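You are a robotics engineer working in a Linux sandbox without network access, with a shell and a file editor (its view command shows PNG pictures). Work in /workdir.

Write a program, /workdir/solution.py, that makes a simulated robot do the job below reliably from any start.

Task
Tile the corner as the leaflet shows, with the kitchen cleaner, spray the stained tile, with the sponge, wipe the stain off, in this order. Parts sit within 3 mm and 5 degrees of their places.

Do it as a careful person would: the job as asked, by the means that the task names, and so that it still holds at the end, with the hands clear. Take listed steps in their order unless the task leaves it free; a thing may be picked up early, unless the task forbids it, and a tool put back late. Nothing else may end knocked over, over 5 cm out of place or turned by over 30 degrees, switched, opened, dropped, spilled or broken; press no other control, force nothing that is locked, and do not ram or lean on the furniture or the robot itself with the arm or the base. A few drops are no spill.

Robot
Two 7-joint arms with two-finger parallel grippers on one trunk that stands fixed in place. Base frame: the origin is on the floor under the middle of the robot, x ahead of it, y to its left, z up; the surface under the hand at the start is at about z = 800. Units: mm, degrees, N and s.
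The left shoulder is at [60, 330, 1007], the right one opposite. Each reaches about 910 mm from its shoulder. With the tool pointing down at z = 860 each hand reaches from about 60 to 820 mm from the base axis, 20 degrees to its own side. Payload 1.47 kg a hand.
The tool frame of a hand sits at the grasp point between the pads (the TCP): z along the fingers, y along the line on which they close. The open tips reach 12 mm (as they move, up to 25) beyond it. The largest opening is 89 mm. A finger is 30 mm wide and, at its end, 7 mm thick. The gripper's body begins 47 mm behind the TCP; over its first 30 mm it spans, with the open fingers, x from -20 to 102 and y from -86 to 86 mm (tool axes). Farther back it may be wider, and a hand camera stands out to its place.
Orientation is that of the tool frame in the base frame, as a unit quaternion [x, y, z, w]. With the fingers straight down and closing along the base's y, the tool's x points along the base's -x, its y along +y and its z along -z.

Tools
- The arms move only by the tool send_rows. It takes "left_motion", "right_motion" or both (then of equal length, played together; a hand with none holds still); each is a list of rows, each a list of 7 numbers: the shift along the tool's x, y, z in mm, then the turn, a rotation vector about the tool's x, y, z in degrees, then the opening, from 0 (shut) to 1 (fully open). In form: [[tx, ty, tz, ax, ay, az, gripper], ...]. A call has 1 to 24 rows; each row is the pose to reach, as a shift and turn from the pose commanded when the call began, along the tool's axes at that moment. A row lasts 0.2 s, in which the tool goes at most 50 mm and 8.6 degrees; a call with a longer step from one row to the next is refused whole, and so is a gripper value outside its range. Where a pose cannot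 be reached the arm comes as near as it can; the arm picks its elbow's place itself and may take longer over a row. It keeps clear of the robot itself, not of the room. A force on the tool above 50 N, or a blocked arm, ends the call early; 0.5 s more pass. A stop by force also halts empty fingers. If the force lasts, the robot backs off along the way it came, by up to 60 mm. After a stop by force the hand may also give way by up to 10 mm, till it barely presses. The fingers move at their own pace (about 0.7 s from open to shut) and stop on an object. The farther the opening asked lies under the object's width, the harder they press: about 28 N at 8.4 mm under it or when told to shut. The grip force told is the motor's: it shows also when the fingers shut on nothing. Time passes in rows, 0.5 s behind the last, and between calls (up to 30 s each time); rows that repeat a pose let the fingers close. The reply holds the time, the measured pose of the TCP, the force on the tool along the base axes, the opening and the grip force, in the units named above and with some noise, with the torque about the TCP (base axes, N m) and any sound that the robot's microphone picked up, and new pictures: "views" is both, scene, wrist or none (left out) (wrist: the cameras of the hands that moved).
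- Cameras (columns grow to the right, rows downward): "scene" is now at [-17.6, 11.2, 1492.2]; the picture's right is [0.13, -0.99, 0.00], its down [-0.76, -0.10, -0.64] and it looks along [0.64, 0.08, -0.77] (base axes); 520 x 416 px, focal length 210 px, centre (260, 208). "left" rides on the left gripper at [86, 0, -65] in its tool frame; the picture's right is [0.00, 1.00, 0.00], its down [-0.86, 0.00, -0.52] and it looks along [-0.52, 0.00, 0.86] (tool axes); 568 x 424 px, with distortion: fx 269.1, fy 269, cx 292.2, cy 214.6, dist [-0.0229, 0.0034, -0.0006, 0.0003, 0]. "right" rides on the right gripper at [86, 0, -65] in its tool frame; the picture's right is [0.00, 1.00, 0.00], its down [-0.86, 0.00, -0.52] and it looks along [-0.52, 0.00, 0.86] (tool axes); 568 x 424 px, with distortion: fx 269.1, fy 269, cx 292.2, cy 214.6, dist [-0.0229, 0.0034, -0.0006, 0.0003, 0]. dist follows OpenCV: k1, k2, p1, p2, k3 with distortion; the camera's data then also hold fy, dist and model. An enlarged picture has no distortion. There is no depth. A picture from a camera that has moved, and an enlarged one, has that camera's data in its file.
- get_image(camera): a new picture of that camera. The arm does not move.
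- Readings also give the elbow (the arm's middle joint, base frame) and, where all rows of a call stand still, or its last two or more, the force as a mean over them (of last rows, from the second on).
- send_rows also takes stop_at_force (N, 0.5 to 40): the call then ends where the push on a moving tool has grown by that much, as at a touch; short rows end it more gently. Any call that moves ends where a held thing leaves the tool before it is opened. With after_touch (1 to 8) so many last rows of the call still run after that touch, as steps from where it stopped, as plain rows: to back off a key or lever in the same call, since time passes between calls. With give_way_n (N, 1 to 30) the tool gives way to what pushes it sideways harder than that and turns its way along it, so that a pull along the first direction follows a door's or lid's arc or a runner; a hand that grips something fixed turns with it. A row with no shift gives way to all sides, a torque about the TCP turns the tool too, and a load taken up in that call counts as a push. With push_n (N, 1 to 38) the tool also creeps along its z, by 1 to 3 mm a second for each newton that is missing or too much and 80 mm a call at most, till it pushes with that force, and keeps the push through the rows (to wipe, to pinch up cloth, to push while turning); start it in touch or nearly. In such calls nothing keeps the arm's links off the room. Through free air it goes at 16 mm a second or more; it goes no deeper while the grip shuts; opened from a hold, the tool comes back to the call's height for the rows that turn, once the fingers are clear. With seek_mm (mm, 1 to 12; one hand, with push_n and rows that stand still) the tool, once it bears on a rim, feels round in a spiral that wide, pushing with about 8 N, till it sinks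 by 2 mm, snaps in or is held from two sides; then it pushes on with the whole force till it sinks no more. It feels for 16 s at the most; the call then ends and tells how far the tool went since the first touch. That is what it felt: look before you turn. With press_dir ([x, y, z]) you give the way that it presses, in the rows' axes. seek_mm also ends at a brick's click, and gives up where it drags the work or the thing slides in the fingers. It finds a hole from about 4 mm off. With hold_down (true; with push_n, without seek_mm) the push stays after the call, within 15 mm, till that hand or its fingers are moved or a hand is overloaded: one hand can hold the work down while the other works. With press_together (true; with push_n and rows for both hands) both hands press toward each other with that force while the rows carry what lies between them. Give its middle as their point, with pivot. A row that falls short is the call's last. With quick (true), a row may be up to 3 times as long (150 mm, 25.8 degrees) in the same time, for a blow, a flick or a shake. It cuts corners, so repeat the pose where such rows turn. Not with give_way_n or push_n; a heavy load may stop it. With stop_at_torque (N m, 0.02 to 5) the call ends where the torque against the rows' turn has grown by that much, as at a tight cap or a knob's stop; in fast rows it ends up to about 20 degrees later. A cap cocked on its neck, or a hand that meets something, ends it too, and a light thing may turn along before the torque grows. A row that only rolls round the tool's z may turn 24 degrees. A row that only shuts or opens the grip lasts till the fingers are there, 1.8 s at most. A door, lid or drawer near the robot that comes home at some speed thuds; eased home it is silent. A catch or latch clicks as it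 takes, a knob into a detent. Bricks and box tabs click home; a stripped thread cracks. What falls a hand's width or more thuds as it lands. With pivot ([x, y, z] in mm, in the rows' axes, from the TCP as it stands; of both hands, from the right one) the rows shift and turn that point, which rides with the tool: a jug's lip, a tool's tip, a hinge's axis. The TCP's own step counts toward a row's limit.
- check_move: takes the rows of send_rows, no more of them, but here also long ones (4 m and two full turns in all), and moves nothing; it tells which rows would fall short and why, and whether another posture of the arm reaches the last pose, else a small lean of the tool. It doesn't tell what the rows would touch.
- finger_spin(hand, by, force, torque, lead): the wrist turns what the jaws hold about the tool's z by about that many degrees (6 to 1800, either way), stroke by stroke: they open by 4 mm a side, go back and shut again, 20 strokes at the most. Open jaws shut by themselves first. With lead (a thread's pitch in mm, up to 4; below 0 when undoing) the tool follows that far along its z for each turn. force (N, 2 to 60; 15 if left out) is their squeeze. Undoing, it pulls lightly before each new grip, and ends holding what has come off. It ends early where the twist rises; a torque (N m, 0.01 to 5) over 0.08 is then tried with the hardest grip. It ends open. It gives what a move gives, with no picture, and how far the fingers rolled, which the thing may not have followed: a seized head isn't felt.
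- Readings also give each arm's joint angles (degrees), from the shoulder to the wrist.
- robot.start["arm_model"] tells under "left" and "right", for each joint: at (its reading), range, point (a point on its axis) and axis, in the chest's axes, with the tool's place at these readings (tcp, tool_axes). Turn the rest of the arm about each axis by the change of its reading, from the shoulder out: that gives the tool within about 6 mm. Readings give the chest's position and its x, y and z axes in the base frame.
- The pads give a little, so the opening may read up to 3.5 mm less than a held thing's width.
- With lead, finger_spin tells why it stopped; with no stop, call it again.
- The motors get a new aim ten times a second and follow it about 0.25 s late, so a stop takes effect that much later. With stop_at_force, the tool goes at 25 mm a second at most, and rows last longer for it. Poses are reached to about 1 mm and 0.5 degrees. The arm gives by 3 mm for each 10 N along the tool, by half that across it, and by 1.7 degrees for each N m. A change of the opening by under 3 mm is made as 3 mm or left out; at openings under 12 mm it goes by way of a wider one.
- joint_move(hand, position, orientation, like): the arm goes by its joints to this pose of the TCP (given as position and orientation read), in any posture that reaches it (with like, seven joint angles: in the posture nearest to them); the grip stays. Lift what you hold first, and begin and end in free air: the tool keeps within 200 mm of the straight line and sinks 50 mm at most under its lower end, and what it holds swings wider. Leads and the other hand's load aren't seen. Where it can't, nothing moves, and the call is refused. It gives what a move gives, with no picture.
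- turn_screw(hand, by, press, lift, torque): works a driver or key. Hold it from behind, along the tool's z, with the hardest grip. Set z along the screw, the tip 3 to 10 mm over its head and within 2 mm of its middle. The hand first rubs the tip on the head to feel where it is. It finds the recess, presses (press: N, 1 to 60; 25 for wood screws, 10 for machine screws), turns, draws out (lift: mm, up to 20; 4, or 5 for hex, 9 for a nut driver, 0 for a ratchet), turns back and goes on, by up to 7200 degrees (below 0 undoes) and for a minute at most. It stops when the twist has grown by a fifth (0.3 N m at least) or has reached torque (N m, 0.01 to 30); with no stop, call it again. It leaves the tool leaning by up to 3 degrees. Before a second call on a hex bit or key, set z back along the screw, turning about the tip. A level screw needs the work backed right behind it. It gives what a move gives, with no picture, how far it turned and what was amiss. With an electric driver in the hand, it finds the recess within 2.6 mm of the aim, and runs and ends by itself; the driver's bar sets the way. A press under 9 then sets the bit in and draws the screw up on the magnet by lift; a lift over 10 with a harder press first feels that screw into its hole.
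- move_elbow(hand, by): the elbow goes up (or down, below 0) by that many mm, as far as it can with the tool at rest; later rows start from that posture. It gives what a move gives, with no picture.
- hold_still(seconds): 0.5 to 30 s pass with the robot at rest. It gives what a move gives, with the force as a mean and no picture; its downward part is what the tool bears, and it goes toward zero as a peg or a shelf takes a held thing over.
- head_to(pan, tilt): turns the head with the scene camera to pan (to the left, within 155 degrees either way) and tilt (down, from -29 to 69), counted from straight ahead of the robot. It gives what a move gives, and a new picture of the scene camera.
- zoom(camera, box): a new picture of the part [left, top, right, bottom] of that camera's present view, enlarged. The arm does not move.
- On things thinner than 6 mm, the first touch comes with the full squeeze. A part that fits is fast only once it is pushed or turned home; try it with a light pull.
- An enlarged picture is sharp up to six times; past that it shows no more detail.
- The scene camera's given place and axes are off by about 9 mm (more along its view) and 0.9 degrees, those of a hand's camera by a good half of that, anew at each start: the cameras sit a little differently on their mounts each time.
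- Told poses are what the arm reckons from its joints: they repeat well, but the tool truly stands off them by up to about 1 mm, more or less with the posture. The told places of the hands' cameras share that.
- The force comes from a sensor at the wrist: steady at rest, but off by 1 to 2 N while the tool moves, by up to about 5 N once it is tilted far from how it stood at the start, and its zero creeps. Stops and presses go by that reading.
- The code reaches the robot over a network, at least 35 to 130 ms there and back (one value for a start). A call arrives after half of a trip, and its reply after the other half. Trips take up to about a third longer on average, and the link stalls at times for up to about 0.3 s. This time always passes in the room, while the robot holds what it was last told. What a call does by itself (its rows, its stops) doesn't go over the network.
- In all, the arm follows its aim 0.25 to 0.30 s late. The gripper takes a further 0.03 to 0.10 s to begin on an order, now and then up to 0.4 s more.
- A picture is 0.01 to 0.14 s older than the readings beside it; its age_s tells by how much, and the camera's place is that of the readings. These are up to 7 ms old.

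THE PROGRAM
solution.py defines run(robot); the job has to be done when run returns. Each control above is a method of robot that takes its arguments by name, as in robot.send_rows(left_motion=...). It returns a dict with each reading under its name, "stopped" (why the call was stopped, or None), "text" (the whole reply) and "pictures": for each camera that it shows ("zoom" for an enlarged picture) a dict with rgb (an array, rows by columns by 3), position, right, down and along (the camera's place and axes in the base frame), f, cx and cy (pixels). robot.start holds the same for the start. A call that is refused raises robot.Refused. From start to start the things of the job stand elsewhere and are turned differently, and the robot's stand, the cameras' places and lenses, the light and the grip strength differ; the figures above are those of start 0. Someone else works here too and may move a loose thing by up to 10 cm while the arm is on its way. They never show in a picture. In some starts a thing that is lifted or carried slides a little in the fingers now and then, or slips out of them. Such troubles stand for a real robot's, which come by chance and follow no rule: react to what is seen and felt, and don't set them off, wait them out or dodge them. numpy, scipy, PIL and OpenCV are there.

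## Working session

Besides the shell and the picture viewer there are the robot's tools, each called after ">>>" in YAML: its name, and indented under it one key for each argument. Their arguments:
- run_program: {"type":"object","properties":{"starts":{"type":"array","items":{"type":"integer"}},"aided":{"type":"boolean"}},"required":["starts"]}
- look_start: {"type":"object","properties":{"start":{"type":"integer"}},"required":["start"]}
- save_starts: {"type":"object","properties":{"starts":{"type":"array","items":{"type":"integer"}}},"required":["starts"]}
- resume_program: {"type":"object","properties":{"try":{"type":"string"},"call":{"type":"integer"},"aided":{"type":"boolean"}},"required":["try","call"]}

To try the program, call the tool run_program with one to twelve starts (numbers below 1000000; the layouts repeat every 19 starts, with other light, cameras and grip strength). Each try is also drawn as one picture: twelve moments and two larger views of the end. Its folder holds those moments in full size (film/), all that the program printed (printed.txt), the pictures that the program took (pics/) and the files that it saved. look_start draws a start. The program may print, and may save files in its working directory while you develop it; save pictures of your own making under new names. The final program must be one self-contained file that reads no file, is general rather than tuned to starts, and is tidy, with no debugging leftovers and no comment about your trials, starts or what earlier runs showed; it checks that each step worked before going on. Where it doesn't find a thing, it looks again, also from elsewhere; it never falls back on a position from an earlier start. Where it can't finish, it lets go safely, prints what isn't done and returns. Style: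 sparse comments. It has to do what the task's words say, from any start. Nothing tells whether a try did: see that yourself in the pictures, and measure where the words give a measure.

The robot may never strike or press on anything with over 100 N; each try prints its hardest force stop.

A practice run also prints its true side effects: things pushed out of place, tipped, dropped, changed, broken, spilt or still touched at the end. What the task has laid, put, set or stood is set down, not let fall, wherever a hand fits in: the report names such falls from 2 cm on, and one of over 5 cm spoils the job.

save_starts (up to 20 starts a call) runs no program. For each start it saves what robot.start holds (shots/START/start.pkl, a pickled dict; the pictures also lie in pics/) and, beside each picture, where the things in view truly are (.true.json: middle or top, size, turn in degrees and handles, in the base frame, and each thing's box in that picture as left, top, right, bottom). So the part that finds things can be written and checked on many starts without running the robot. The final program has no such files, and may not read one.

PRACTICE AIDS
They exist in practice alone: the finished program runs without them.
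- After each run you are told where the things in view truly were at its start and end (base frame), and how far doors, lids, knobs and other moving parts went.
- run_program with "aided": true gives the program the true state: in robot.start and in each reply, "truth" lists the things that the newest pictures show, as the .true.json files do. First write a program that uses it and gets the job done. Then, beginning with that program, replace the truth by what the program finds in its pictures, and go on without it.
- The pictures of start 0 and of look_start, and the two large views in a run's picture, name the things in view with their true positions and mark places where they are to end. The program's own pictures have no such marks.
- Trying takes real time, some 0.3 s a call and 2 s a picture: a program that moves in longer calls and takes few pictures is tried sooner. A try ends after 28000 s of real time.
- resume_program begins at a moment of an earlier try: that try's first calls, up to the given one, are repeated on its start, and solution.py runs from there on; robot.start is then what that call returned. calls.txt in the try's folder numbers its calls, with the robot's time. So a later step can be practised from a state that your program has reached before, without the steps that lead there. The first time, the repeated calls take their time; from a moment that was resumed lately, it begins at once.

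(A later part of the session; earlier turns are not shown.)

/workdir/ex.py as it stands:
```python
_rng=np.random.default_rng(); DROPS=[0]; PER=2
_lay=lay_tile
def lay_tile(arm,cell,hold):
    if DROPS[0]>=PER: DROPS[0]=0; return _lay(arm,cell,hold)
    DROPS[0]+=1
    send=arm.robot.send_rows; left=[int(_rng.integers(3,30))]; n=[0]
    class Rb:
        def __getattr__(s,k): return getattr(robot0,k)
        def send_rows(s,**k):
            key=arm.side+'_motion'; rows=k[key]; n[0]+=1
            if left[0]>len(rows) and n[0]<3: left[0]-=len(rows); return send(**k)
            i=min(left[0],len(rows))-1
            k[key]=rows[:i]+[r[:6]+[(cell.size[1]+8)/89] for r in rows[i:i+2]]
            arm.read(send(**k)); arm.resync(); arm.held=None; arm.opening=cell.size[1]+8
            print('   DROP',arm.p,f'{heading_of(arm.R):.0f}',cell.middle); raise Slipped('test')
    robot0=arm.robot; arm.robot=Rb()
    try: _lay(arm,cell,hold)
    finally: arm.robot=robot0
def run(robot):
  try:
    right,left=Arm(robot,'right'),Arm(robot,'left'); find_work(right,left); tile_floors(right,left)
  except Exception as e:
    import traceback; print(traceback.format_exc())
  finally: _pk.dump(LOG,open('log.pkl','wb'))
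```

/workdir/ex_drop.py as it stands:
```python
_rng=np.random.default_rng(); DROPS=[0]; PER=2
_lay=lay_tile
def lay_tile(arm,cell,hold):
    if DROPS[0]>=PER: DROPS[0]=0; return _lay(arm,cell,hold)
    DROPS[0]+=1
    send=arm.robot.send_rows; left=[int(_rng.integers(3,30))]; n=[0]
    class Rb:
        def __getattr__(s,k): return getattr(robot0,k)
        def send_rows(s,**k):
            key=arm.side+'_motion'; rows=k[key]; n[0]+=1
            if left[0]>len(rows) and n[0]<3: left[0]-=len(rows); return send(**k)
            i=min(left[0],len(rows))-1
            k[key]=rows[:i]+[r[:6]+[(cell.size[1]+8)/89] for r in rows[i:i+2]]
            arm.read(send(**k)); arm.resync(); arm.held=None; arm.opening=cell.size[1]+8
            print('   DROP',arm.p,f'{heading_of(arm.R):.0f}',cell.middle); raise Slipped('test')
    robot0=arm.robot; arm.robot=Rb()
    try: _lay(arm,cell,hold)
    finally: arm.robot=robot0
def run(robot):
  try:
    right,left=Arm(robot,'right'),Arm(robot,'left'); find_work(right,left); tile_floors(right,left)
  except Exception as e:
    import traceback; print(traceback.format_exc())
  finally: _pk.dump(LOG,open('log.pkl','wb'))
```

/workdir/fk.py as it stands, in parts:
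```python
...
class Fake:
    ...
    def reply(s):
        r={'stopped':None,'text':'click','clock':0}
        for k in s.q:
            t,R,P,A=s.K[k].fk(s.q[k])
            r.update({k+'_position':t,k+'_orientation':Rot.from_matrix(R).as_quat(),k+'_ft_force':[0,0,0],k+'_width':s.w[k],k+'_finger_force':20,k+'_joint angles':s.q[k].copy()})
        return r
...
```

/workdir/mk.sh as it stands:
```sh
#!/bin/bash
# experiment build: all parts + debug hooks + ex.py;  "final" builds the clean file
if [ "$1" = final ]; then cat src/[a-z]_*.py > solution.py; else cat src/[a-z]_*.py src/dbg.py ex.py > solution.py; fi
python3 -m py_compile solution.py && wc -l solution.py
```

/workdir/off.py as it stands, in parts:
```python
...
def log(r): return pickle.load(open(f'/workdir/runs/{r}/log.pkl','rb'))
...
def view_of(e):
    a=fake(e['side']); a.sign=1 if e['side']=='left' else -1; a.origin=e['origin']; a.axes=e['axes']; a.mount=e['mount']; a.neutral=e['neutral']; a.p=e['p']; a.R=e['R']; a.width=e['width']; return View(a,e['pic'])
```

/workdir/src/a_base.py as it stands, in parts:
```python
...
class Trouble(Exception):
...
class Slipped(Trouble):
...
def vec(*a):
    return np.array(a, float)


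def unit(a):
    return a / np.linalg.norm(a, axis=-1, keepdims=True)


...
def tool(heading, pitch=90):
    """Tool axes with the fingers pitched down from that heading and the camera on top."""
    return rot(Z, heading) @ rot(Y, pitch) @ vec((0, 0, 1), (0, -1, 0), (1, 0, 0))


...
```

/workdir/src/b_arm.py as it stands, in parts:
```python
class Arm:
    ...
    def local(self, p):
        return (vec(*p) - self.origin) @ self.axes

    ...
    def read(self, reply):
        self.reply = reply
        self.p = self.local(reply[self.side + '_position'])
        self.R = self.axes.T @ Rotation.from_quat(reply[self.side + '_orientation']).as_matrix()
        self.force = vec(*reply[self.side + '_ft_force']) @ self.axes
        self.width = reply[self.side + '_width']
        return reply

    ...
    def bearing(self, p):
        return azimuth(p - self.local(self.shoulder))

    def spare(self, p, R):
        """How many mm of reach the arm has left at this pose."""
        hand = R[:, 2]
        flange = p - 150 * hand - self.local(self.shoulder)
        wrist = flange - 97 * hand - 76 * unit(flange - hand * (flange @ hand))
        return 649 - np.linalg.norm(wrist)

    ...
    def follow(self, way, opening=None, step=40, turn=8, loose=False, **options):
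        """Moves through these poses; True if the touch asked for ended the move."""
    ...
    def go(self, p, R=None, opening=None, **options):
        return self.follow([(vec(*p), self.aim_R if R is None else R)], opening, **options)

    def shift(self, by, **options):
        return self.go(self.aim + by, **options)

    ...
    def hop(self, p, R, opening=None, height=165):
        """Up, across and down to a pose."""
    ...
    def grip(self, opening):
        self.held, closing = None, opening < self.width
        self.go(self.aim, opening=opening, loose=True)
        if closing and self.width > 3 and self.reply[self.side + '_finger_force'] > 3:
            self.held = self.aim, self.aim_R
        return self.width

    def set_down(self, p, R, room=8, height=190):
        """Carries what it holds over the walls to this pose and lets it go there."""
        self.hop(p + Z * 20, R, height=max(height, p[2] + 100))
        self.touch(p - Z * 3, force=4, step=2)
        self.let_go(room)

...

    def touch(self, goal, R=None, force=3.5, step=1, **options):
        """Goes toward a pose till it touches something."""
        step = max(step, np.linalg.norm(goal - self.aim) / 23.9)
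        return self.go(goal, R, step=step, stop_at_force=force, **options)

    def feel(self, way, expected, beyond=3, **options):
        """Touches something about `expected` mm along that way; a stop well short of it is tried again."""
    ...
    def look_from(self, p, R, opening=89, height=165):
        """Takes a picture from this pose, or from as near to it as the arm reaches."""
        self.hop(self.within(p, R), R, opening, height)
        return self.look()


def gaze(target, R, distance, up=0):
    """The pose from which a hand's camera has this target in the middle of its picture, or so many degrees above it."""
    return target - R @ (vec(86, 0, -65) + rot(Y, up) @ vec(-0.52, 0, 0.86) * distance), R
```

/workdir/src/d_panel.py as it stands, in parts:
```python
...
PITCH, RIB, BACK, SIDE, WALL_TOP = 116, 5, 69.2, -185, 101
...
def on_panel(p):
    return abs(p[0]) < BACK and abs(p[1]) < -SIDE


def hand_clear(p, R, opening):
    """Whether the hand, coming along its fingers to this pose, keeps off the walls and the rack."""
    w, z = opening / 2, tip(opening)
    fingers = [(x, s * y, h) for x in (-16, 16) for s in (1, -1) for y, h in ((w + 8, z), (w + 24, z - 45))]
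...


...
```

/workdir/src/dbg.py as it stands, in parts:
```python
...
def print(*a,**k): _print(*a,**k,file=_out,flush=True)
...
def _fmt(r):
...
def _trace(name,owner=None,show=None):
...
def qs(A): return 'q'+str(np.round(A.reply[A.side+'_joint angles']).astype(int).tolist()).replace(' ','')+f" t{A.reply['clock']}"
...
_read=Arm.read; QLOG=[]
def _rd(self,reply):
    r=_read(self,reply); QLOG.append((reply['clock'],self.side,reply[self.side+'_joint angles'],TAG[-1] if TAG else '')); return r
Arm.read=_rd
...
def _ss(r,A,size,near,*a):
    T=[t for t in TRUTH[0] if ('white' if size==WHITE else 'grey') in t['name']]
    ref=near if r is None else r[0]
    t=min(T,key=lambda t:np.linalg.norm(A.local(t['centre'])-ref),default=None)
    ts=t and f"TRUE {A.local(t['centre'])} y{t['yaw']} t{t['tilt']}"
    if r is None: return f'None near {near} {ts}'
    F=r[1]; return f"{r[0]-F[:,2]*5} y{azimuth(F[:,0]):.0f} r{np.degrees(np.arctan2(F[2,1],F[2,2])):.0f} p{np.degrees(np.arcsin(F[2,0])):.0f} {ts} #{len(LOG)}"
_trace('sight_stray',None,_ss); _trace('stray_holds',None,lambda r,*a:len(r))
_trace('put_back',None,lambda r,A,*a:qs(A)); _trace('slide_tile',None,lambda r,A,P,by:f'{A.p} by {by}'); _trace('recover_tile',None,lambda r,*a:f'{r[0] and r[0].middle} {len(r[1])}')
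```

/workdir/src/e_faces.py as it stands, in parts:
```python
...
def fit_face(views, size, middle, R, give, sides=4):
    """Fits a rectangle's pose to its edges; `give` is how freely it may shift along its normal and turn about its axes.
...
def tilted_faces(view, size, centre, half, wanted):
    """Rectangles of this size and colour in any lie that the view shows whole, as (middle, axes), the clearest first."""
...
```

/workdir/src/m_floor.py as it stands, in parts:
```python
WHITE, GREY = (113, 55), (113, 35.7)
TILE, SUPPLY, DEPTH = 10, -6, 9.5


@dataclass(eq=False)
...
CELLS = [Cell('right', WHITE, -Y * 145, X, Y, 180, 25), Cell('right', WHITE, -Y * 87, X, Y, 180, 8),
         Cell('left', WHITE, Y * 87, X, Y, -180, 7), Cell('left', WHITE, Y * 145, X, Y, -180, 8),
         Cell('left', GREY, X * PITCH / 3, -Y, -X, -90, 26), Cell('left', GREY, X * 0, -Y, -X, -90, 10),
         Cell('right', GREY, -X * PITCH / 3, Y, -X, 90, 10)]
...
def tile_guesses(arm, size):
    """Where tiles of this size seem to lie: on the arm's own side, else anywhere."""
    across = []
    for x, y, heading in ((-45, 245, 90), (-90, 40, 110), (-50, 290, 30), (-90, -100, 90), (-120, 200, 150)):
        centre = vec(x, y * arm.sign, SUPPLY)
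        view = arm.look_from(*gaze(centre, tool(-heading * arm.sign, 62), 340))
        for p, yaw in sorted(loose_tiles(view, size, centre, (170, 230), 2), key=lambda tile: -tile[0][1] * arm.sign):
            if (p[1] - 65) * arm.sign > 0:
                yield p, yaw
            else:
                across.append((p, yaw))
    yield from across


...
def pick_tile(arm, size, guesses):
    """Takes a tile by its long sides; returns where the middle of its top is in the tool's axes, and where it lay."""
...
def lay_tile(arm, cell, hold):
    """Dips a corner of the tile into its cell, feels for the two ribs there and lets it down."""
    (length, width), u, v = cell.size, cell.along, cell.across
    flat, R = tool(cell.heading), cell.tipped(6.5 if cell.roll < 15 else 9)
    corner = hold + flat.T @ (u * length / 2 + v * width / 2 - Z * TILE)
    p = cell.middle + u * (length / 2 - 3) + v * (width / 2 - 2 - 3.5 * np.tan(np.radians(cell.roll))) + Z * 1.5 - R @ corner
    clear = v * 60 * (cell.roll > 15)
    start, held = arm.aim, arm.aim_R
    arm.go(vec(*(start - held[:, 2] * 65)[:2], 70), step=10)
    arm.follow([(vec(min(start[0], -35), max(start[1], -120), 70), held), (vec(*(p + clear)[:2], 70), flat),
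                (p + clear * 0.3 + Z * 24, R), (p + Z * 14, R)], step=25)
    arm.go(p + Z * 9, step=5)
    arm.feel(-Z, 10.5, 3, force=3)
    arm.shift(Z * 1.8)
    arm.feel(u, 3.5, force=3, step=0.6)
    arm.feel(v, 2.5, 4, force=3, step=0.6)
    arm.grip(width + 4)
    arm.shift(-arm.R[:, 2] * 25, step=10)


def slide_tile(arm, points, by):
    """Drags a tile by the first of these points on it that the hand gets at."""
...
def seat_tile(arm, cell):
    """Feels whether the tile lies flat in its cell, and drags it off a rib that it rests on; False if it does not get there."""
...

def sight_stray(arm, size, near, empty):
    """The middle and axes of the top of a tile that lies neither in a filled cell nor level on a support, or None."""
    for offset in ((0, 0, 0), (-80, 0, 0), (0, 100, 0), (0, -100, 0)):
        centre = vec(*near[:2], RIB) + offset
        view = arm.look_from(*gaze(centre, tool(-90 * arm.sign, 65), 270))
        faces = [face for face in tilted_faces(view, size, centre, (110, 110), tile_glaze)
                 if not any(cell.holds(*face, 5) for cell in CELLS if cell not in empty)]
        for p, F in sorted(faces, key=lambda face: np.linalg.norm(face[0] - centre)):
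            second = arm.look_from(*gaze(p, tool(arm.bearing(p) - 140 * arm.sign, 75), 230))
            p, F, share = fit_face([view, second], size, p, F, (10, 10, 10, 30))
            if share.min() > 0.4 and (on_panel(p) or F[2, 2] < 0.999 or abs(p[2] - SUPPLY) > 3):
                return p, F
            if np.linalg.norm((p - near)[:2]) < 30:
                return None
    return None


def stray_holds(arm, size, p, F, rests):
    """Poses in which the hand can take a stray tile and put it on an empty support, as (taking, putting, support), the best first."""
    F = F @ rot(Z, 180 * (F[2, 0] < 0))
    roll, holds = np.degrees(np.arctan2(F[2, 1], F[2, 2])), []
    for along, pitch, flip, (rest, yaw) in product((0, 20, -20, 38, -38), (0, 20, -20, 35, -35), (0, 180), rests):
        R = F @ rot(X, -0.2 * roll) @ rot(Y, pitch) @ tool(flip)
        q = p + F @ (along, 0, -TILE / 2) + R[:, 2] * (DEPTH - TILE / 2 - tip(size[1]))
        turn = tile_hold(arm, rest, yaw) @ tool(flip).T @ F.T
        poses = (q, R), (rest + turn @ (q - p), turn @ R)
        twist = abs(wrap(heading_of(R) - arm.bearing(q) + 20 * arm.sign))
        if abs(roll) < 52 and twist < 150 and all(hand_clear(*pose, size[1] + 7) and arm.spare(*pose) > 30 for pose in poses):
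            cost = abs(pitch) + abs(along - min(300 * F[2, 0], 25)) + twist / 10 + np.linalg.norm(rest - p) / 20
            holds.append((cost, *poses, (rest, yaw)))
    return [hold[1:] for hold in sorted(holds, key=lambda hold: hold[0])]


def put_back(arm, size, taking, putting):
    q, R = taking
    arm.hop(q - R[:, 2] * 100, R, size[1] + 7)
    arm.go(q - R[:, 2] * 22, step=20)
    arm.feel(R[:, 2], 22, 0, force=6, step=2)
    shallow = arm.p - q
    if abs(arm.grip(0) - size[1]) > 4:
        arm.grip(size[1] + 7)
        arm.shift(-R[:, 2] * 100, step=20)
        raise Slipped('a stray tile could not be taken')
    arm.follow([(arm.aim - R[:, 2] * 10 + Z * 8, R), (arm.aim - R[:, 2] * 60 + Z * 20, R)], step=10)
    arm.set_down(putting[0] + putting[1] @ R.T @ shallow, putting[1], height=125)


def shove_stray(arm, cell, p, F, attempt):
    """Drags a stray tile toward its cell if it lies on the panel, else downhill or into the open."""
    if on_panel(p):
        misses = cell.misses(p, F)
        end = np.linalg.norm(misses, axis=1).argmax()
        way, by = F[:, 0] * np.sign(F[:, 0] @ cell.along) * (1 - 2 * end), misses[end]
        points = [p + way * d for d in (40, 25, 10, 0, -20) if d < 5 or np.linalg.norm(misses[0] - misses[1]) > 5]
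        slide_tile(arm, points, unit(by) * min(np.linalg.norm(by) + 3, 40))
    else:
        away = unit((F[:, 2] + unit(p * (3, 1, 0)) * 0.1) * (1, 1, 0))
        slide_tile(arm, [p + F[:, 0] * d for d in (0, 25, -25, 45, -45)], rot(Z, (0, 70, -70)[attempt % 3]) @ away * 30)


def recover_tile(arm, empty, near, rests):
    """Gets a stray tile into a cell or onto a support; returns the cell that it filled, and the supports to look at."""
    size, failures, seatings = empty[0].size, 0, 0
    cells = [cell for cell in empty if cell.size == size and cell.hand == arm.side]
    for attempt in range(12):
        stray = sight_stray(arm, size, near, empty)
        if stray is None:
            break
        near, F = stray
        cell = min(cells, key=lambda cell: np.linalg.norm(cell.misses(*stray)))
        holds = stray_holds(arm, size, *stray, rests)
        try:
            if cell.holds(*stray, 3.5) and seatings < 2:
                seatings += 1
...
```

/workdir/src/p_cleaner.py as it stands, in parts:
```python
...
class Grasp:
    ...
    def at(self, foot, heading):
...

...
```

```bash
cd /workdir; cp -r src src_bak_076; python3 - <<'E'
f='src/m_floor.py'; s=open(f).read()
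def rep(a,b):
    global s
    assert s.count(a)==1,a
    s=s.replace(a,b)
rep('''"""Where tiles of this size seem to lie: on the arm's own side, else anywhere."""''','''"""Where tiles of this size seem to lie: on the arm's own side, the nearest first, else anywhere."""''')
rep("key=lambda tile: -tile[0][1] * arm.sign):","key=lambda tile: tile[0][1] * arm.sign):")
rep('''    start, held = arm.aim, arm.aim_R
    arm.go(vec(*(start - held[:, 2] * 65)[:2], 70), step=10)
    arm.follow([(vec(min(start[0], -35), max(start[1], -120), 70), held), (vec(*(p + clear)[:2], 70), flat),
                (p + clear * 0.3 + Z * 24, R), (p + Z * 14, R)], step=25)
''','''    above = vec(*(p + clear)[:2], 70)
    arm.go(vec(*(arm.aim - arm.aim_R[:, 2] * 65)[:2], 70), step=10)
    x, y = min(arm.aim[0], -20), arm.aim[1]
    lane = vec(x, y if u[1] and y > -100 else above[1], 70)
    arm.follow([(vec(x, y, 70), arm.aim_R), (lane, flat), (above, flat), (p + clear * 0.3 + Z * 24, R), (p + Z * 14, R)], step=25)
''')
i=s.index("def sight_stray"); j=s.index("def stray_holds")
s=s[:i]+'''def sight_stray(arm, size, near, empty):
    """The middle and axes of the top of a tile that is astray about that place, or of any loose one if `near` is None."""
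    for centre in BOARD if near is None else vec(*near[:2], RIB) + vec((0, 0, 0), (-80, 0, 0), (0, 100, 0), (0, -100, 0)):
        view = arm.look_from(*gaze(centre, tool(-90 * arm.sign, 65), 270))
        faces = [face for face in tilted_faces(view, size, centre, (110, 110), tile_glaze)
                 if not any(cell.holds(*face, 5) for cell in CELLS if cell not in empty)]
        for p, F in sorted(faces, key=lambda face: np.linalg.norm(face[0] - centre)):
            second = arm.look_from(*gaze(p, tool(arm.bearing(p) - 140 * arm.sign, 75), 230))
            p, F, share = fit_face([view, second], size, p, F, (10, 10, 10, 30))
            if share.min() > 0.4 and (near is None or on_panel(p) or F[2, 2] < 0.99 or abs(p[2] - SUPPLY) > 2.5):
                return p, F
            if share.min() > 0.4 and np.linalg.norm((p - near)[:2]) < 30:
                return None
    return None


'''+s[j:]
rep('''        if abs(roll) < 52 and twist < 150 and all(hand_clear(*pose, size[1] + 7) and arm.spare(*pose) > 30 for pose in poses):
''','''        if abs(roll) < 52 and twist < 150 and all(hand_clear(*pose, size[1]) and arm.spare(*pose) > 30 for pose in poses):
''')
i=s.index("def put_back"); 
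s=s[:i]+'''def put_back(arm, size, taking, putting):
    """Takes a stray tile to a support; if a finger is held up beside it, returns the way to the other finger instead."""
    q, R = taking
    arm.hop(q - R[:, 2] * 100, R, size[1] + 7)
    arm.go(q - R[:, 2] * 22, step=20)
    unloaded = arm.moment
    arm.feel(R[:, 2], 22, 0, force=6, step=2)
    shallow, freer = arm.p - q, R[:, 1] * np.sign((arm.moment - unloaded) @ R[:, 0])
    if np.linalg.norm(shallow) > 8 or abs(arm.grip(0) - size[1]) > 4:
        arm.grip(size[1] + 7)
        arm.shift(-R[:, 2] * 100, step=20)
        return freer
    arm.follow([(arm.aim - R[:, 2] * 10 + Z * 8, R), (arm.aim - R[:, 2] * 60 + Z * 20, R)], step=10)
    arm.set_down(putting[0] + putting[1] @ R.T @ shallow, putting[1], height=125)
    return None


def shove_stray(arm, cell, p, F, freer, lengthwise):
    """Drags a stray tile toward its cell if it lies on the panel, else to where the fingers have more room."""
    if on_panel(p):
        misses = cell.misses(p, F)
        end = np.linalg.norm(misses, axis=1).argmax()
        way, by = F[:, 0] * np.sign(F[:, 0] @ cell.along) * (1 - 2 * end), misses[end]
        points = [p + way * d for d in (40, 25, 10, 0, -20) if d < 5 or np.linalg.norm(misses[0] - misses[1]) > 5]
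        slide_tile(arm, points, unit(by) * min(np.linalg.norm(by) + 3, 40))
    else:
        aside = unit(p * (3, 1, 0)) * 25 if freer is None else freer * 16
        goal = (p + aside + F[:, 0] * np.sign(F[:, 0] @ (-2, 1, 0)) * lengthwise).clip(BOARD.min(0) - 30, BOARD.max(0) + 40)
        slide_tile(arm, [p + F[:, 0] * d for d in (0, 25, -25, 45, -45)], (goal - p) * (1, 1, 0))


def recover_tile(arm, empty, near, rests):
    """Gets a stray tile into a cell or onto a support; returns the cell that it filled, and the supports to look at."""
    size, freer, takes, shoves, seatings = empty[0].size, None, 0, 0, 0
    cells = [cell for cell in empty if cell.size == size and cell.hand == arm.side]
    for _ in range(20):
        stray = sight_stray(arm, size, near, empty)
        if stray is None:
            break
        near = stray[0]
        cell = min(cells, key=lambda cell: np.linalg.norm(cell.misses(*stray)))
        holds = stray_holds(arm, size, *stray, rests)
        try:
            if cell.holds(*stray, 3.5) and seatings < 2:
                seatings += 1
                if seat_tile(arm, cell):
                    return cell, []
            elif holds and freer is None:
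                taking, putting, rest = holds[takes * 3 % min(len(holds), 13)]
                takes += 1
                freer = put_back(arm, size, taking, putting)
                near = rest[0] if freer is None else near
            else:
                shoves, way, freer = shoves + 1, freer, None
                shove_stray(arm, cell, *stray, way, (-40, 0, 35, 35, 0, -40)[shoves % 6])
        except Trouble:
            near = arm.p if np.linalg.norm((arm.p - near)[:2]) > 90 else near
            arm.withdraw()
    return None, [rest for rest in rests if near is not None and np.linalg.norm((rest[0] - near)[:2]) < 30]


def tile_floor(arm, empty, rests):
    """Lays a tile that is meant for the first empty cell; returns the cell in which it ends."""
    cell, guesses = empty[0], []
    for _ in range(8):
        near = None
        try:
            hold, home = pick_tile(arm, cell.size, guesses)
            if hold is not None:
                rests += [home] * (cell.size == WHITE)
                lay_tile(arm, cell, hold)
                if seat_tile(arm, cell):
                    return cell
                near = cell.middle
        except Trouble:
            near = arm.p
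            arm.withdraw()
        filled, guesses = recover_tile(arm, empty, near, rests)
        if filled:
            return filled
    raise Trouble('a floor cell could not be filled')


'''
rep('''TILE, SUPPLY, DEPTH = 10, -6, 9.5
''','''TILE, SUPPLY, DEPTH = 10, -6, 9.5
BOARD = vec(*[(x, y, 0) for x in (-135, 20) for y in (0, 140, -140, 290)], (-135, -290, 0))
''')
open(f,'w').write(s)

f='src/b_arm.py'; s=open(f).read()
rep('''        self.force = vec(*reply[self.side + '_ft_force']) @ self.axes
''','''        self.moment = vec(*reply[self.side + '_moment']) @ self.axes
''')
rep('''    def touch(self, goal''','''    def withdraw(self):
        """Puts what it holds back where it took it, and draws the hand back."""
        if self.held:
            with suppress(Slipped):
                self.set_down(*self.held, height=self.held[0][2] + 180)
        self.shift(-self.aim_R[:, 2] * 30, step=15, loose=True)

    def touch(self, goal''')
open(f,'w').write(s)
f='src/dbg.py'; s=open(f).read()
rep("r=_read(self,reply);","r=_read(self,reply); self.force=vec(*reply[self.side+'_ft_force'])@self.axes;")
rep("_trace('put_back',None,lambda r,A,*a:qs(A))","_trace('put_back',None,lambda r,A,*a:f'{_fmt(r)} {qs(A)}')")
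rep("ref=near if r is None else r[0]","ref=(A.p if near is None else near) if r is None else r[0]")
open(f,'w').write(s)
E
grep -n "\.force" src/[a-z]_*.py; sed -i 's/left=\[int(_rng.integers(3,30))\]/left=[int(_rng.integers(4,36))]/' ex_drop.py; cp ex_drop.py ex.py; ./mk.sh
```

```text
1583 solution.py
```

>>> run_program:
  starts: [0,2,8,13]
  aided: true

```text
start 0: the program ran to its end; ended at 1551 s after 733 calls; force stops 1, the hardest at 50 N; side effects: none; picture: runs/076_start0/film.png
truly, at the start (base frame, mm): white floor tile middle [285.0, 435.0, 824.0], turned 0.0 degrees; white floor tile middle [258.0, 305.0, 824.0], turned -90.0 degrees; white floor tile middle [258.0, 11.0, 824.0], turned -90.0 degrees; white floor tile middle [258.0, -136.0, 824.0], turned -90.0 degrees; grey floor tile middle [432.0, 415.0, 824.0], turned 0.0 degrees; grey floor tile middle [432.0, 485.0, 824.0], turned 0.0 degrees; grey floor tile middle [258.0, 158.0, 824.0], turned -90.0 degrees; skirting tile middle [479.0, -136.0, 863.0], turned -90.0 degrees; stained tile middle [335.0, -136.0, 863.0], turned -90.0 degrees; skirting tile middle [383.0, -136.0, 863.0], turned -90.0 degrees; skirting tile middle [431.0, -136.0, 863.0], turned -90.0 degrees; kitchen cleaner middle [779.0, -246.0, 935.0], turned -78.0 degrees; sponge middle [586.0, -158.0, 816.0]; corner panel middle [406.0, 160.0, 873.0], turned -90.0 degrees; tiling board middle [355.0, 140.0, 816.0], turned -90.0 degrees; spray head middle [721.0, 122.0, 945.0], turned -97.0 degrees
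truly, at the end (base frame, mm): white floor tile middle [401.0, 311.0, 840.0], turned 180.0 degrees; white floor tile middle [401.0, 253.0, 840.0], turned 180.0 degrees; white floor tile middle [400.0, 22.0, 840.0], turned 0.0 degrees; white floor tile middle [400.0, 79.0, 840.0], turned 180.0 degrees; grey floor tile middle [294.0, 216.0, 820.0], turned -87.0 degrees; grey floor tile middle [439.0, 166.0, 840.0], turned -90.0 degrees; grey floor tile middle [400.0, 166.0, 840.0], turned -90.0 degrees; skirting tile middle [479.0, -136.0, 863.0], turned -90.0 degrees; stained tile middle [335.0, -136.0, 863.0], turned -90.0 degrees; skirting tile middle [383.0, -136.0, 863.0], turned -90.0 degrees; skirting tile middle [431.0, -136.0, 863.0], turned -90.0 degrees; kitchen cleaner middle [779.0, -246.0, 935.0], turned -78.0 degrees; sponge middle [586.0, -158.0, 816.0]; corner panel middle [406.0, 160.0, 873.0], turned -90.0 degrees; tiling board middle [355.0, 140.0, 816.0], turned -90.0 degrees; measuring jug middle [675.0, 300.0, 872.0], turned 110.0 degrees
truly, parts that move: left double base unit door turns from 0 (shut) to 108 (open) degrees: 0 at the start, 0 to 0 on the way, 0 at the end; second drawer slides from 0 (shut) to 475 (open) mm: 0 at the start, 0 to 0 on the way, 0 at the end; blue trigger turns from 0 (shut) to 30 (open) degrees: -0 at the start, -0 to -0 on the way, -0 at the end

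start 2: the program ran to its end; ended at 780 s after 421 calls; force stops 0; side effects: none; picture: runs/076_start2/film.png
truly, at the start (base frame, mm): white floor tile middle [385.0, 335.0, 824.0], turned 0.0 degrees; white floor tile middle [358.0, 205.0, 824.0], turned -90.0 degrees; white floor tile middle [358.0, -89.0, 824.0], turned -90.0 degrees; white floor tile middle [358.0, -236.0, 824.0], turned -90.0 degrees; grey floor tile middle [532.0, 315.0, 824.0], turned 0.0 degrees; grey floor tile middle [532.0, 385.0, 824.0], turned 0.0 degrees; grey floor tile middle [358.0, 58.0, 824.0], turned -90.0 degrees; skirting tile middle [579.0, -236.0, 863.0], turned -90.0 degrees; stained tile middle [435.0, -236.0, 863.0], turned -90.0 degrees; skirting tile middle [483.0, -236.0, 863.0], turned -90.0 degrees; skirting tile middle [531.0, -236.0, 863.0], turned -90.0 degrees; kitchen cleaner middle [886.0, -303.0, 935.0], turned 90.0 degrees; sponge middle [757.0, -279.0, 816.0]; corner panel middle [506.0, 60.0, 873.0], turned -90.0 degrees; tiling board middle [455.0, 40.0, 816.0], turned -90.0 degrees
truly, at the end (base frame, mm): white floor tile middle [500.0, 211.0, 840.0], turned 180.0 degrees; white floor tile middle [500.0, 152.0, 840.0], turned 180.0 degrees; white floor tile middle [501.0, -21.0, 840.0], turned 0.0 degrees; white floor tile middle [501.0, -79.0, 840.0], turned 0.0 degrees; grey floor tile middle [384.0, 331.0, 824.0], turned -9.0 degrees; grey floor tile middle [532.0, 385.0, 824.0], turned 0.0 degrees; grey floor tile middle [358.0, 58.0, 824.0], turned -90.0 degrees; skirting tile middle [579.0, -236.0, 863.0], turned -90.0 degrees; stained tile middle [435.0, -236.0, 863.0], turned -90.0 degrees; skirting tile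 middle [483.0, -236.0, 863.0], turned -90.0 degrees; skirting tile middle [531.0, -236.0, 863.0], turned -90.0 degrees; kitchen cleaner middle [886.0, -303.0, 935.0], turned 90.0 degrees; sponge middle [757.0, -279.0, 816.0]; top drawer middle [540.0, 420.0, 686.0], slid to 0.0 (shut 0.0, open 475.0); corner panel middle [506.0, 60.0, 873.0], turned -90.0 degrees; tiling board middle [455.0, 40.0, 816.0], turned -90.0 degrees
truly, parts that move: blue trigger turns from 0 (shut) to 30 (open) degrees: -0 at the start, -0 to -0 on the way, -0 at the end; left double base unit door turns from 0 (shut) to 108 (open) degrees: 0 at the start, 0 to 0 on the way, 0 at the end; top drawer slides from 0 (shut) to 475 (open) mm: 0 at the start, 0 to 0 on the way, 0 at the end

start 8: the program ran to its end; ended at 2315 s after 1215 calls; force stops 0; side effects: none; picture: runs/076_start8/film.png
truly, at the start (base frame, mm): white floor tile middle [335.0, 285.0, 824.0], turned 0.0 degrees; white floor tile middle [308.0, 155.0, 824.0], turned -90.0 degrees; white floor tile middle [308.0, -139.0, 824.0], turned -90.0 degrees; white floor tile middle [308.0, -286.0, 824.0], turned -90.0 degrees; grey floor tile middle [482.0, 265.0, 824.0], turned 0.0 degrees; grey floor tile middle [482.0, 335.0, 824.0], turned 0.0 degrees; grey floor tile middle [308.0, 8.0, 824.0], turned -90.0 degrees; skirting tile middle [529.0, -286.0, 863.0], turned -90.0 degrees; stained tile middle [385.0, -286.0, 863.0], turned -90.0 degrees; skirting tile middle [433.0, -286.0, 863.0], turned -90.0 degrees; skirting tile middle [481.0, -286.0, 863.0], turned -90.0 degrees; kitchen cleaner middle [838.0, -420.0, 935.0], turned -74.0 degrees; sponge middle [725.0, -333.0, 816.0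]; corner panel middle [456.0, 10.0, 873.0], turned -90.0 degrees; tiling board middle [405.0, -10.0, 816.0], turned -90.0 degrees; blue trigger middle [778.0, 24.0, 1032.0], turned to -0.0 degrees (shut 0.0, open 30.0)
truly, at the end (base frame, mm): white floor tile middle [451.0, 161.0, 840.0], turned 180.0 degrees; white floor tile middle [451.0, 103.0, 840.0], turned 180.0 degrees; white floor tile middle [450.0, -129.0, 840.0], turned -180.0 degrees; white floor tile middle [451.0, -72.0, 840.0], turned 0.0 degrees; grey floor tile middle [489.0, 16.0, 840.0], turned -90.0 degrees; grey floor tile middle [451.0, 16.0, 840.0], turned -90.0 degrees; grey floor tile middle [412.0, 16.0, 840.0], turned -90.0 degrees; skirting tile middle [529.0, -286.0, 863.0], turned -90.0 degrees; stained tile middle [385.0, -286.0, 863.0], turned -90.0 degrees; skirting tile middle [433.0, -286.0, 863.0], turned -90.0 degrees; skirting tile middle [481.0, -286.0, 863.0], turned -90.0 degrees; kitchen cleaner middle [838.0, -420.0, 935.0], turned -74.0 degrees; sponge middle [725.0, -333.0, 816.0]; corner panel middle [456.0, 10.0, 873.0], turned -90.0 degrees; tiling board middle [405.0, -10.0, 816.0], turned -90.0 degrees; measuring jug middle [725.0, 150.0, 872.0], turned 110.0 degrees
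truly, parts that move: blue trigger turns from 0 (shut) to 30 (open) degrees: -0 at the start, -0 to -0 on the way, -0 at the end; left double base unit door turns from 0 (shut) to 108 (open) degrees: 0 at the start, 0 to 0 on the way, 0 at the end; top drawer slides from 0 (shut) to 475 (open) mm: 0 at the start, 0 to 0 on the way, 0 at the end; second drawer slides from 0 (shut) to 475 (open) mm: 0 at the start, 0 to 0 on the way, 0 at the end

start 13: the program ran to its end; ended at 1547 s after 716 calls; force stops 0; side effects: none; picture: runs/076_start13/film.png
truly, at the start (base frame, mm): white floor tile middle [285.0, 235.0, 824.0], turned 0.0 degrees; white floor tile middle [258.0, 105.0, 824.0], turned -90.0 degrees; white floor tile middle [258.0, -189.0, 824.0], turned -90.0 degrees; white floor tile middle [258.0, -336.0, 824.0], turned -90.0 degrees; grey floor tile middle [432.0, 215.0, 824.0], turned 0.0 degrees; grey floor tile middle [432.0, 285.0, 824.0], turned 0.0 degrees; grey floor tile middle [258.0, -42.0, 824.0], turned -90.0 degrees; skirting tile middle [479.0, -336.0, 863.0], turned -90.0 degrees; stained tile middle [335.0, -336.0, 863.0], turned -90.0 degrees; skirting tile middle [383.0, -336.0, 863.0], turned -90.0 degrees; skirting tile middle [431.0, -336.0, 863.0], turned -90.0 degrees; kitchen cleaner middle [768.0, -386.0, 935.0], turned -78.0 degrees; sponge middle [623.0, -355.0, 816.0]; corner panel middle [406.0, -40.0, 873.0], turned -90.0 degrees; tiling board middle [355.0, -60.0, 816.0], turned -90.0 degrees; tiling leaflet middle [420.0, -675.0, 933.0], turned -110.0 degrees
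truly, at the end (base frame, mm): white floor tile middle [401.0, 111.0, 840.0], turned -180.0 degrees; white floor tile middle [400.0, 53.0, 840.0], turned -180.0 degrees; white floor tile middle [401.0, -179.0, 840.0], turned -180.0 degrees; white floor tile middle [401.0, -120.0, 840.0], turned -180.0 degrees; grey floor tile middle [360.0, 5.0, 847.0], turned -87.0 degrees; grey floor tile middle [439.0, -34.0, 840.0], turned -90.0 degrees; grey floor tile middle [391.0, -33.0, 848.0], turned -94.0 degrees; skirting tile middle [479.0, -336.0, 863.0], turned -90.0 degrees; stained tile middle [335.0, -336.0, 863.0], turned -90.0 degrees; skirting tile middle [383.0, -336.0, 863.0], turned -90.0 degrees; skirting tile middle [431.0, -336.0, 863.0], turned -90.0 degrees; kitchen cleaner middle [768.0, -386.0, 935.0], turned -78.0 degrees; sponge middle [623.0, -355.0, 816.0]; tiling board middle [355.0, -60.0, 816.0], turned -90.0 degrees; corner panel middle [406.0, -39.0, 873.0], turned -90.0 degrees; tiling leaflet middle [420.0, -675.0, 933.0], turned -110.0 degrees
truly, parts that move: blue nozzle turns from 0 (shut) to 90 (open) degrees: 0 at the start, 0 to 0 on the way, 0 at the end; blue trigger turns from 0 (shut) to 30 (open) degrees: -0 at the start, -0 to -0 on the way, -0 at the end; kitchen cleaner trigger turns from 0 (shut) to 20 (open) degrees: -0 at the start, -0 to -0 on the way, -0 at the end
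```

```bash
cd /workdir; cat > sd.sh <<'E'
#!/bin/bash
for r in "$@"; do echo == $r; grep "DROP\|sight_stray\|put_back\|slide_tile\|seat_tile F\|RAISED\|=====\|Error\|pick_tile None\|stray_holds 0" $r/dbg.txt | grep -v "Slipped('test\|sight_stray None.*t0$" | sed 's/  */ /g;s/ *feel [A-Za-z]* / f/g;s/sight_stray/S/;s/q \?\[.*//;s/\.[0-9]\?\([] ]\)/\1/g;s/\[ /[/g;s/ \]/]/g;s/put_back/PB/;s/slide_tile.*by/slide/;s/tile_floor//;s/ ======/=/;s/TRUE \[[^]]*\]//' | tr '\n' ';' | sed 's/; DROP/\nDROP/g' | cut -c1-${W:-420}; echo; done
E
./sd.sh runs/076_start{0,2,8,13}; tail -12 runs/076_start2/dbg.txt | cut -c1-150
```

```text
== runs/076_start0
 DROP [-142 -148 69] 98 [-0 -145 -0]
DROP [-149 -115 69] 135 [-0 -145 -0];  [-0 -145 -0]=
DROP [1 -86 69] 180 [-0 -87 -0]; S [-45 -86 8] y-1 r-1 p-5  y-1 t4 #26; f-3 PB None 
DROP [-150 -96 70] 166 [-0 -87 -0]; S [-150 -105 -13] y152 r6 p-5  y152 t8 #32; f0 PB None ;  [-0 -87 -0]=
DROP [0 87 42] 181 [0 87 0]; S [-3 86 8] y-1 r0 p-3  y179 t3 #40; f-0 PB None 
DROP [-0 87 41] 181 [0 87 0]; S [-3 86 8] y1 r-0 p-3  y-179 t3 #45; slide [10 0 0];  [0 87 0]=;  [0 145 0]=
DROP [-26 111 69] -90 [38 0 0]; S [-23 129 13] y90 r-3 p-1  y-90 t0 #51; f-1 PB None 
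DROP [-45 39 69] 270 [38 0 0]; S None near [-45 39 69]  y-88 t176;  [38 0 0]=
DROP [-2 25 46] 269 [0 0 0]; S [-0 0 4] y90 r-0 p-1  y-90 t0 #70;  [0 0 0]=; S [-0 0 8] y90 r2 p2  y-90 t0 #95; PB RAISED Trouble('the right arm was stopped in row 4 (right hand): the force on the tool passed its limit at 50 N (the readings are from after the stop); the commanded pose is now the measured one') [-1 -0 60] ; S [-0 0 7] y89 r2 p-2  y-90 t0 #167; PB RAISED Trouble('the right arm could not reach its goal'

== runs/076_start2
 DROP [-143 -96 69] 158 [-0 -145 -0]; S None near [-143 -96 69]  y-33 t9
DROP [-149 -301 60] 90 [-0 -145 -0]; slide [-1 9 0];  [-0 -145 -0]=
DROP [0 -87 42] 181 [-0 -87 -0]; S [-0 -86 5] y0 r0 p0  y0 t0 #29;  [-0 -87 -0]=
DROP [-143 103 69] 210 [0 87 0]; slide [0 -10 0]; slide [-2 -9 0];  [0 87 0]=
DROP [-115 242 69] -39 [0 145 0]; S [-115 250 -10] y155 r-9 p4  y-25 t10 #39; f0 PB None 
DROP [-116 252 69] -24 [0 145 0];  [0 145 0]=
DROP [-19 248 69] -30 [38 0 0]; S [-1 230 -13] y161 r-13 p-5  y-19 t14 #49; f-7 PB None ; S RAISED Trouble('the left arm could not reach its goal') [-125 278 173] ; recover_tile RAISED Trouble('the left arm could not reach its goal') [-125 278 173] ;  RAISED Trouble('the left arm could not reach its goal') [-125 278 173] ; stray = S(arm, size, near, empty); File "solution.py", line 884, in S;

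== runs/076_start8
 DROP [-94 -76 70] 180 [-0 -145 -0]; S [-140 -82 -6] y8 r16 p4  y8 t19 #17; f-1 PB None 
DROP [-142 -103 70] 150 [-0 -145 -0]; S [-137 -109 -5] y140 r-3 p5  y140 t6 #22; f0 PB None ;  [-0 -145 -0]=
DROP [-147 -103 70] 173 [-0 -87 -0]
DROP [-0 -86 42] 181 [-0 -87 -0]; S [0 -86 5] y-0 r-1 p0  y0 t0 #33;  [-0 -87 -0]=;  [0 87 0]=
DROP [-114 146 69] 180 [0 145 0]; S [-115 155 -2] y16 r-2 p11  y-164 t12 #39; f0 PB None 
DROP [-71 145 69] 180 [0 145 0]; S [-106 145 -0] y-3 r-0 p12  y-3 t12 #44; f0 PB None ;  [0 145 0]=
DROP [-21 226 70] 270 [38 0 0]; S [-17 224 -2] y87 r-5 p-16  y-93 t17 #51; f0 PB None 
DROP [-90 155 70] 270 [38 0 0]; S [-106 173 -20] y92 r-0 p-1  y-88 t0 #56; f-9 PB [1 0 0] ; S [-106 173 -18] y92 r1 p-3  y-88 t0 #58; slide [16 0 0]; S [-106 173 -17] y91 r1 p-5  y-88 t0 #60; f-6 PB [-1 -0 0] ; S [-106 173 -18] y91 r0 p-4  y-88 t0 #62; slide [-16 34 -0]; S [-106 174 -19] y91 r0 p-2  y-88 t0 #64; f-8 PB [1 0 -0] ; S [-106 173 -20] y92 r0 p-2  y-88 t0 #66; slide [15 35 -0]; S [-106 174 -18] y91 r1 p-3 
DROP [-19 318 69] 270 [0 0 0]; S [-20 294 -13] y100 r-18 p-3  y-80 t12 #100; f0 PB None 
DROP [-81 166 69] -90 [0 0 0]; S [-102 173 -18] y87 r0 p-3  y-93 t0 #105; f-14 PB [-1 0 0] ; S [-101 173 -18] y87 r1 p-3  y-93 t0 #107; slide [-16 0 0]; S [-102 173 -18] y87 r1 p-3  y-92 t0 #109; f-14 PB [1 -0 -0] ; S [-102 173 -19] y87 r1 p-1  y-92 t0 #111; slide [17 34 -0]; S [-102 174 -18] y87 r0 p-2  y-93 t0 #113; f-15 PB [-1 0 0] ; S [-102 174 -19] y87 r0 p-2  y-93 t0 #115; slide [-14 35 -0]; S [-102 175 -19] y8
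DROP [-40 -25 46] 91 [-38 -0 -0]; S [-36 -3 8] y89 r-6 p0  y-91 t1 #150; f-3 PB None 
DROP [-40 -25 47] 91 [-38 -0 -0]; S [-36 -0 5] y89 r-7 p-1  y-91 t9 #156; slide [-10 -0 0];  [-38 -0 -0]=;

== runs/076_start13
 DROP [-143 -154 70] 90 [-0 -145 -0]
DROP [-46 -77 70] 180 [-0 -145 -0]; S [-91 -81 6] y8 r-2 p7  y8 t7 #20; f-0 PB None ; slide [9 3 0];  [-0 -145 -0]=
DROP [-149 -85 69] 180 [-0 -87 -0]; S [-147 -111 -11] y168 r11 p-3  y-12 t12 #27; f0 PB None 
DROP [0 -87 42] 181 [-0 -87 -0]; S [-3 -86 7] y-0 r-1 p-2  y180 t3 #32; slide [10 0 0];  [-0 -87 -0]=;  [0 87 0]=
DROP [-115 225 69] -62 [0 145 0]; S None near [-115 225 69]  y-47 t6
DROP [-114 233 70] -47 [0 145 0]; S None near [-114 233 70]  y-45 t6;  [0 145 0]=
DROP [-20 249 69] -46 [38 0 0]; S None near [-20 249 69]  y-35 t2
DROP [-29 22 70] -90 [38 0 0]; S None near [-29 22 70]  y-90 t4;  [38 0 0]=
DROP [-71 20 70] 270 [0 0 0]; S [-115 -3 -15] y88 r16 p0  y-92 t16 #65; f-4 PB None 
DROP [-0 25 46] 269 [0 0 0]; S [3 1 15] y88 r29 p6  y-92 t32 #70; stray_holds 0; slide [-10 -0 -0]; S None near [5 0 20]  y-94 t32; S None near None  y-94 t32; S None near None  y-94 t32; S None near None  y-94 t32; S None near None  y-94 t32; S None near None  y-94 t32; S None near None  y-94 t32;  RAISED Trouble('a floor cell could not be filled') [-134 -268 175] ;

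  File "solution.py", line 184, in hop
    self.go(self.within(vec(*p[:2], height), R) if p[2] < height else p, R, opening)
    ~~~~~~~^^^^^^^^^^^^^^^^^^^^^^^^^^^^^^^^^^^^^^^^^^^^^^^^^^^^^^^^^^^^^^^^^^^^^^^^^
  File "solution.py", line 169, in go
    return self.follow([(vec(*p), self.aim_R if R is None else R)], opening, **options)
           ~~~~~~~~~~~^^^^^^^^^^^^^^^^^^^^^^^^^^^^^^^^^^^^^^^^^^^^^^^^^^^^^^^^^^^^^^^^^
  File "solution.py", line 1521, in _fo
    r=_follow(self,way,*a,**k)
  File "solution.py", line 165, in follow
    raise Trouble(f'the {self.side} arm could not reach its goal')
<run_path>.Trouble: the left arm could not reach its goal
```

```bash
cd /workdir; grep -n "DROP\|sight_stray" runs/076_start13/dbg.txt | tail -14 | cut -c1-130 | head -8; cat > t_ms.py <<'E'
from off import *
exec(open('src/m_floor.py').read())
L=log('076_start13'); ims=[]
for i,e in enumerate(L):
    if e['tag']=='sight_stray' and 50<i<76:
        v=view_of(e); T=[t for t in e['truth'] if 'grey' in t['name']]
        print(i,round(e['clock']),[(v.arm.local(t['centre']).round(),t['tilt']) for t in T if abs(v.arm.local(t['centre'])[1])<100 and v.arm.local(t['centre'])[0]>-120])
for r,i in (('076_start13',55),('076_start13',56),('076_start13',68),('076_start13',70),('076_start0',56),('076_start8',55)):
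    im=log(r)[i]['pic']['rgb'][:,:,::-1]; ims.append(np.clip(im*(190/np.percentile(im,97)),0,255).astype('u1')[:330,50:520])
cv2.imwrite('v/a.png',np.vstack([np.hstack(ims[:3]),np.hstack(ims[3:])]))
E
python3 t_ms.py; grep -B6 "sight_stray RAISED" runs/076_start2/dbg.txt | cut -c1-190; grep -A3 "put_back RAISED" runs/076_start0/dbg.txt | cut -c1-230 | grep "could not" | head -2
```

```text
116:   DROP [-29.3  22.6  70.7] -90 [38.7  0.   0. ]
118:   sight_stray None near [-29.3  22.6  70.7] TRUE [-24.6  41.6  14.4] y-90.0 t4
138:   DROP [-71.   20.3  70. ] 270 [0. 0. 0.]
140:   sight_stray [-115.6   -3.3  -15.5] y88 r16 p0 TRUE [-114.5   -3.6  -14.6] y-92.0 t16 #65
143:   sight_stray None near [-142.6  139.    -5.8] TRUE [-142.8  138.3  -10.6] y-90.0 t0
148:   DROP [-0.6 25.1 46.6] 269 [0. 0. 0.]
150:   sight_stray [ 3.3  1.  15.7] y88 r29 p6 TRUE [ 3.5  0.6 15.4] y-92.0 t32 #70
153:   sight_stray None near [ 5.7  0.5 20. ] TRUE [-8.5  0.6 13.4] y-94.0 t32
51 786 [(array([-25.,  42.,  14.]), 4)]
52 797 [(array([-25.,  42.,  14.]), 4)]
53 802 [(array([-25.,  42.,  14.]), 4)]
54 808 [(array([-25.,  42.,  14.]), 4)]
63 929 [(array([-25.,  42.,  14.]), 4), (array([40., -0.,  5.]), 0), (array([-114.,   -4.,  -15.]), 16)]
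64 938 [(array([-25.,  42.,  14.]), 4), (array([40., -0.,  5.]), 0), (array([-114.,   -4.,  -15.]), 16)]
65 968 [(array([-25.,  42.,  14.]), 4), (array([40., -0.,  5.]), 0)]
66 976 [(array([-25.,  42.,  14.]), 4), (array([40., -0.,  5.]), 0)]
68 1008 [(array([-25.,  42.,  14.]), 4), (array([41., -0.,  5.]), 0), (array([ 4.,  1., 15.]), 32)]
69 1018 [(array([-25.,  42.,  14.]), 4), (array([41., -0.,  5.]), 0), (array([ 4.,  1., 15.]), 32)]
70 1036 [(array([-40.,  39.,  12.]), 7), (array([40., -0.,  5.]), 0), (array([-8.,  1., 13.]), 32)]
71 1043 [(array([-40.,  39.,  12.]), 7), (array([40., -0.,  5.]), 0), (array([-8.,  1., 13.]), 32)]
72 1049 [(array([-40.,  39.,  12.]), 7), (array([40., -0.,  5.]), 0), (array([-8.,  1., 13.]), 32)]
73 1056 [(array([-40.,  39.,  12.]), 7), (array([40., -0.,  5.]), 0), (array([-8.,  1., 13.]), 32)]
    feel False -0.1  pick_tile [  6.8 247.9   9.3] w 35.5 q[-141,-8,142,132,7,42,-4] t731.9
   DROP [-19.1 248.   69.7] -30 [38.7  0.   0. ]
   lay_tile RAISED Slipped('test') [-19.1 248.   69.7] q [-136, 6, 139, 133, -4, 52, -25] 735.7
   sight_stray [ -1.2 230.4 -13. ] y161 r-13 p-5 TRUE [ -1.4 229.3 -11.1] y-19.0 t14 #49
   stray_holds 90
     feel True -7.3   put_back None q[-143,37,151,160,138,-21,-146] t774.8
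    sight_stray RAISED Trouble('the left arm could not reach its goal') [-125.3  278.4  173.9] q [-74, 91, 135, 130, 120, -95, -176] 780.2
    put_back RAISED Trouble('the right arm could not reach its goal') [ 2.1  2.7 57.7] q [-76, -63, 99, 84, 61, 85, -65] 1547.2
    sight_stray RAISED Trouble('the right arm could not reach its goal') [  4.6   2.5 156.1] q [-83, -56, 97, 69, 55, 98, -61] 1550.9
```

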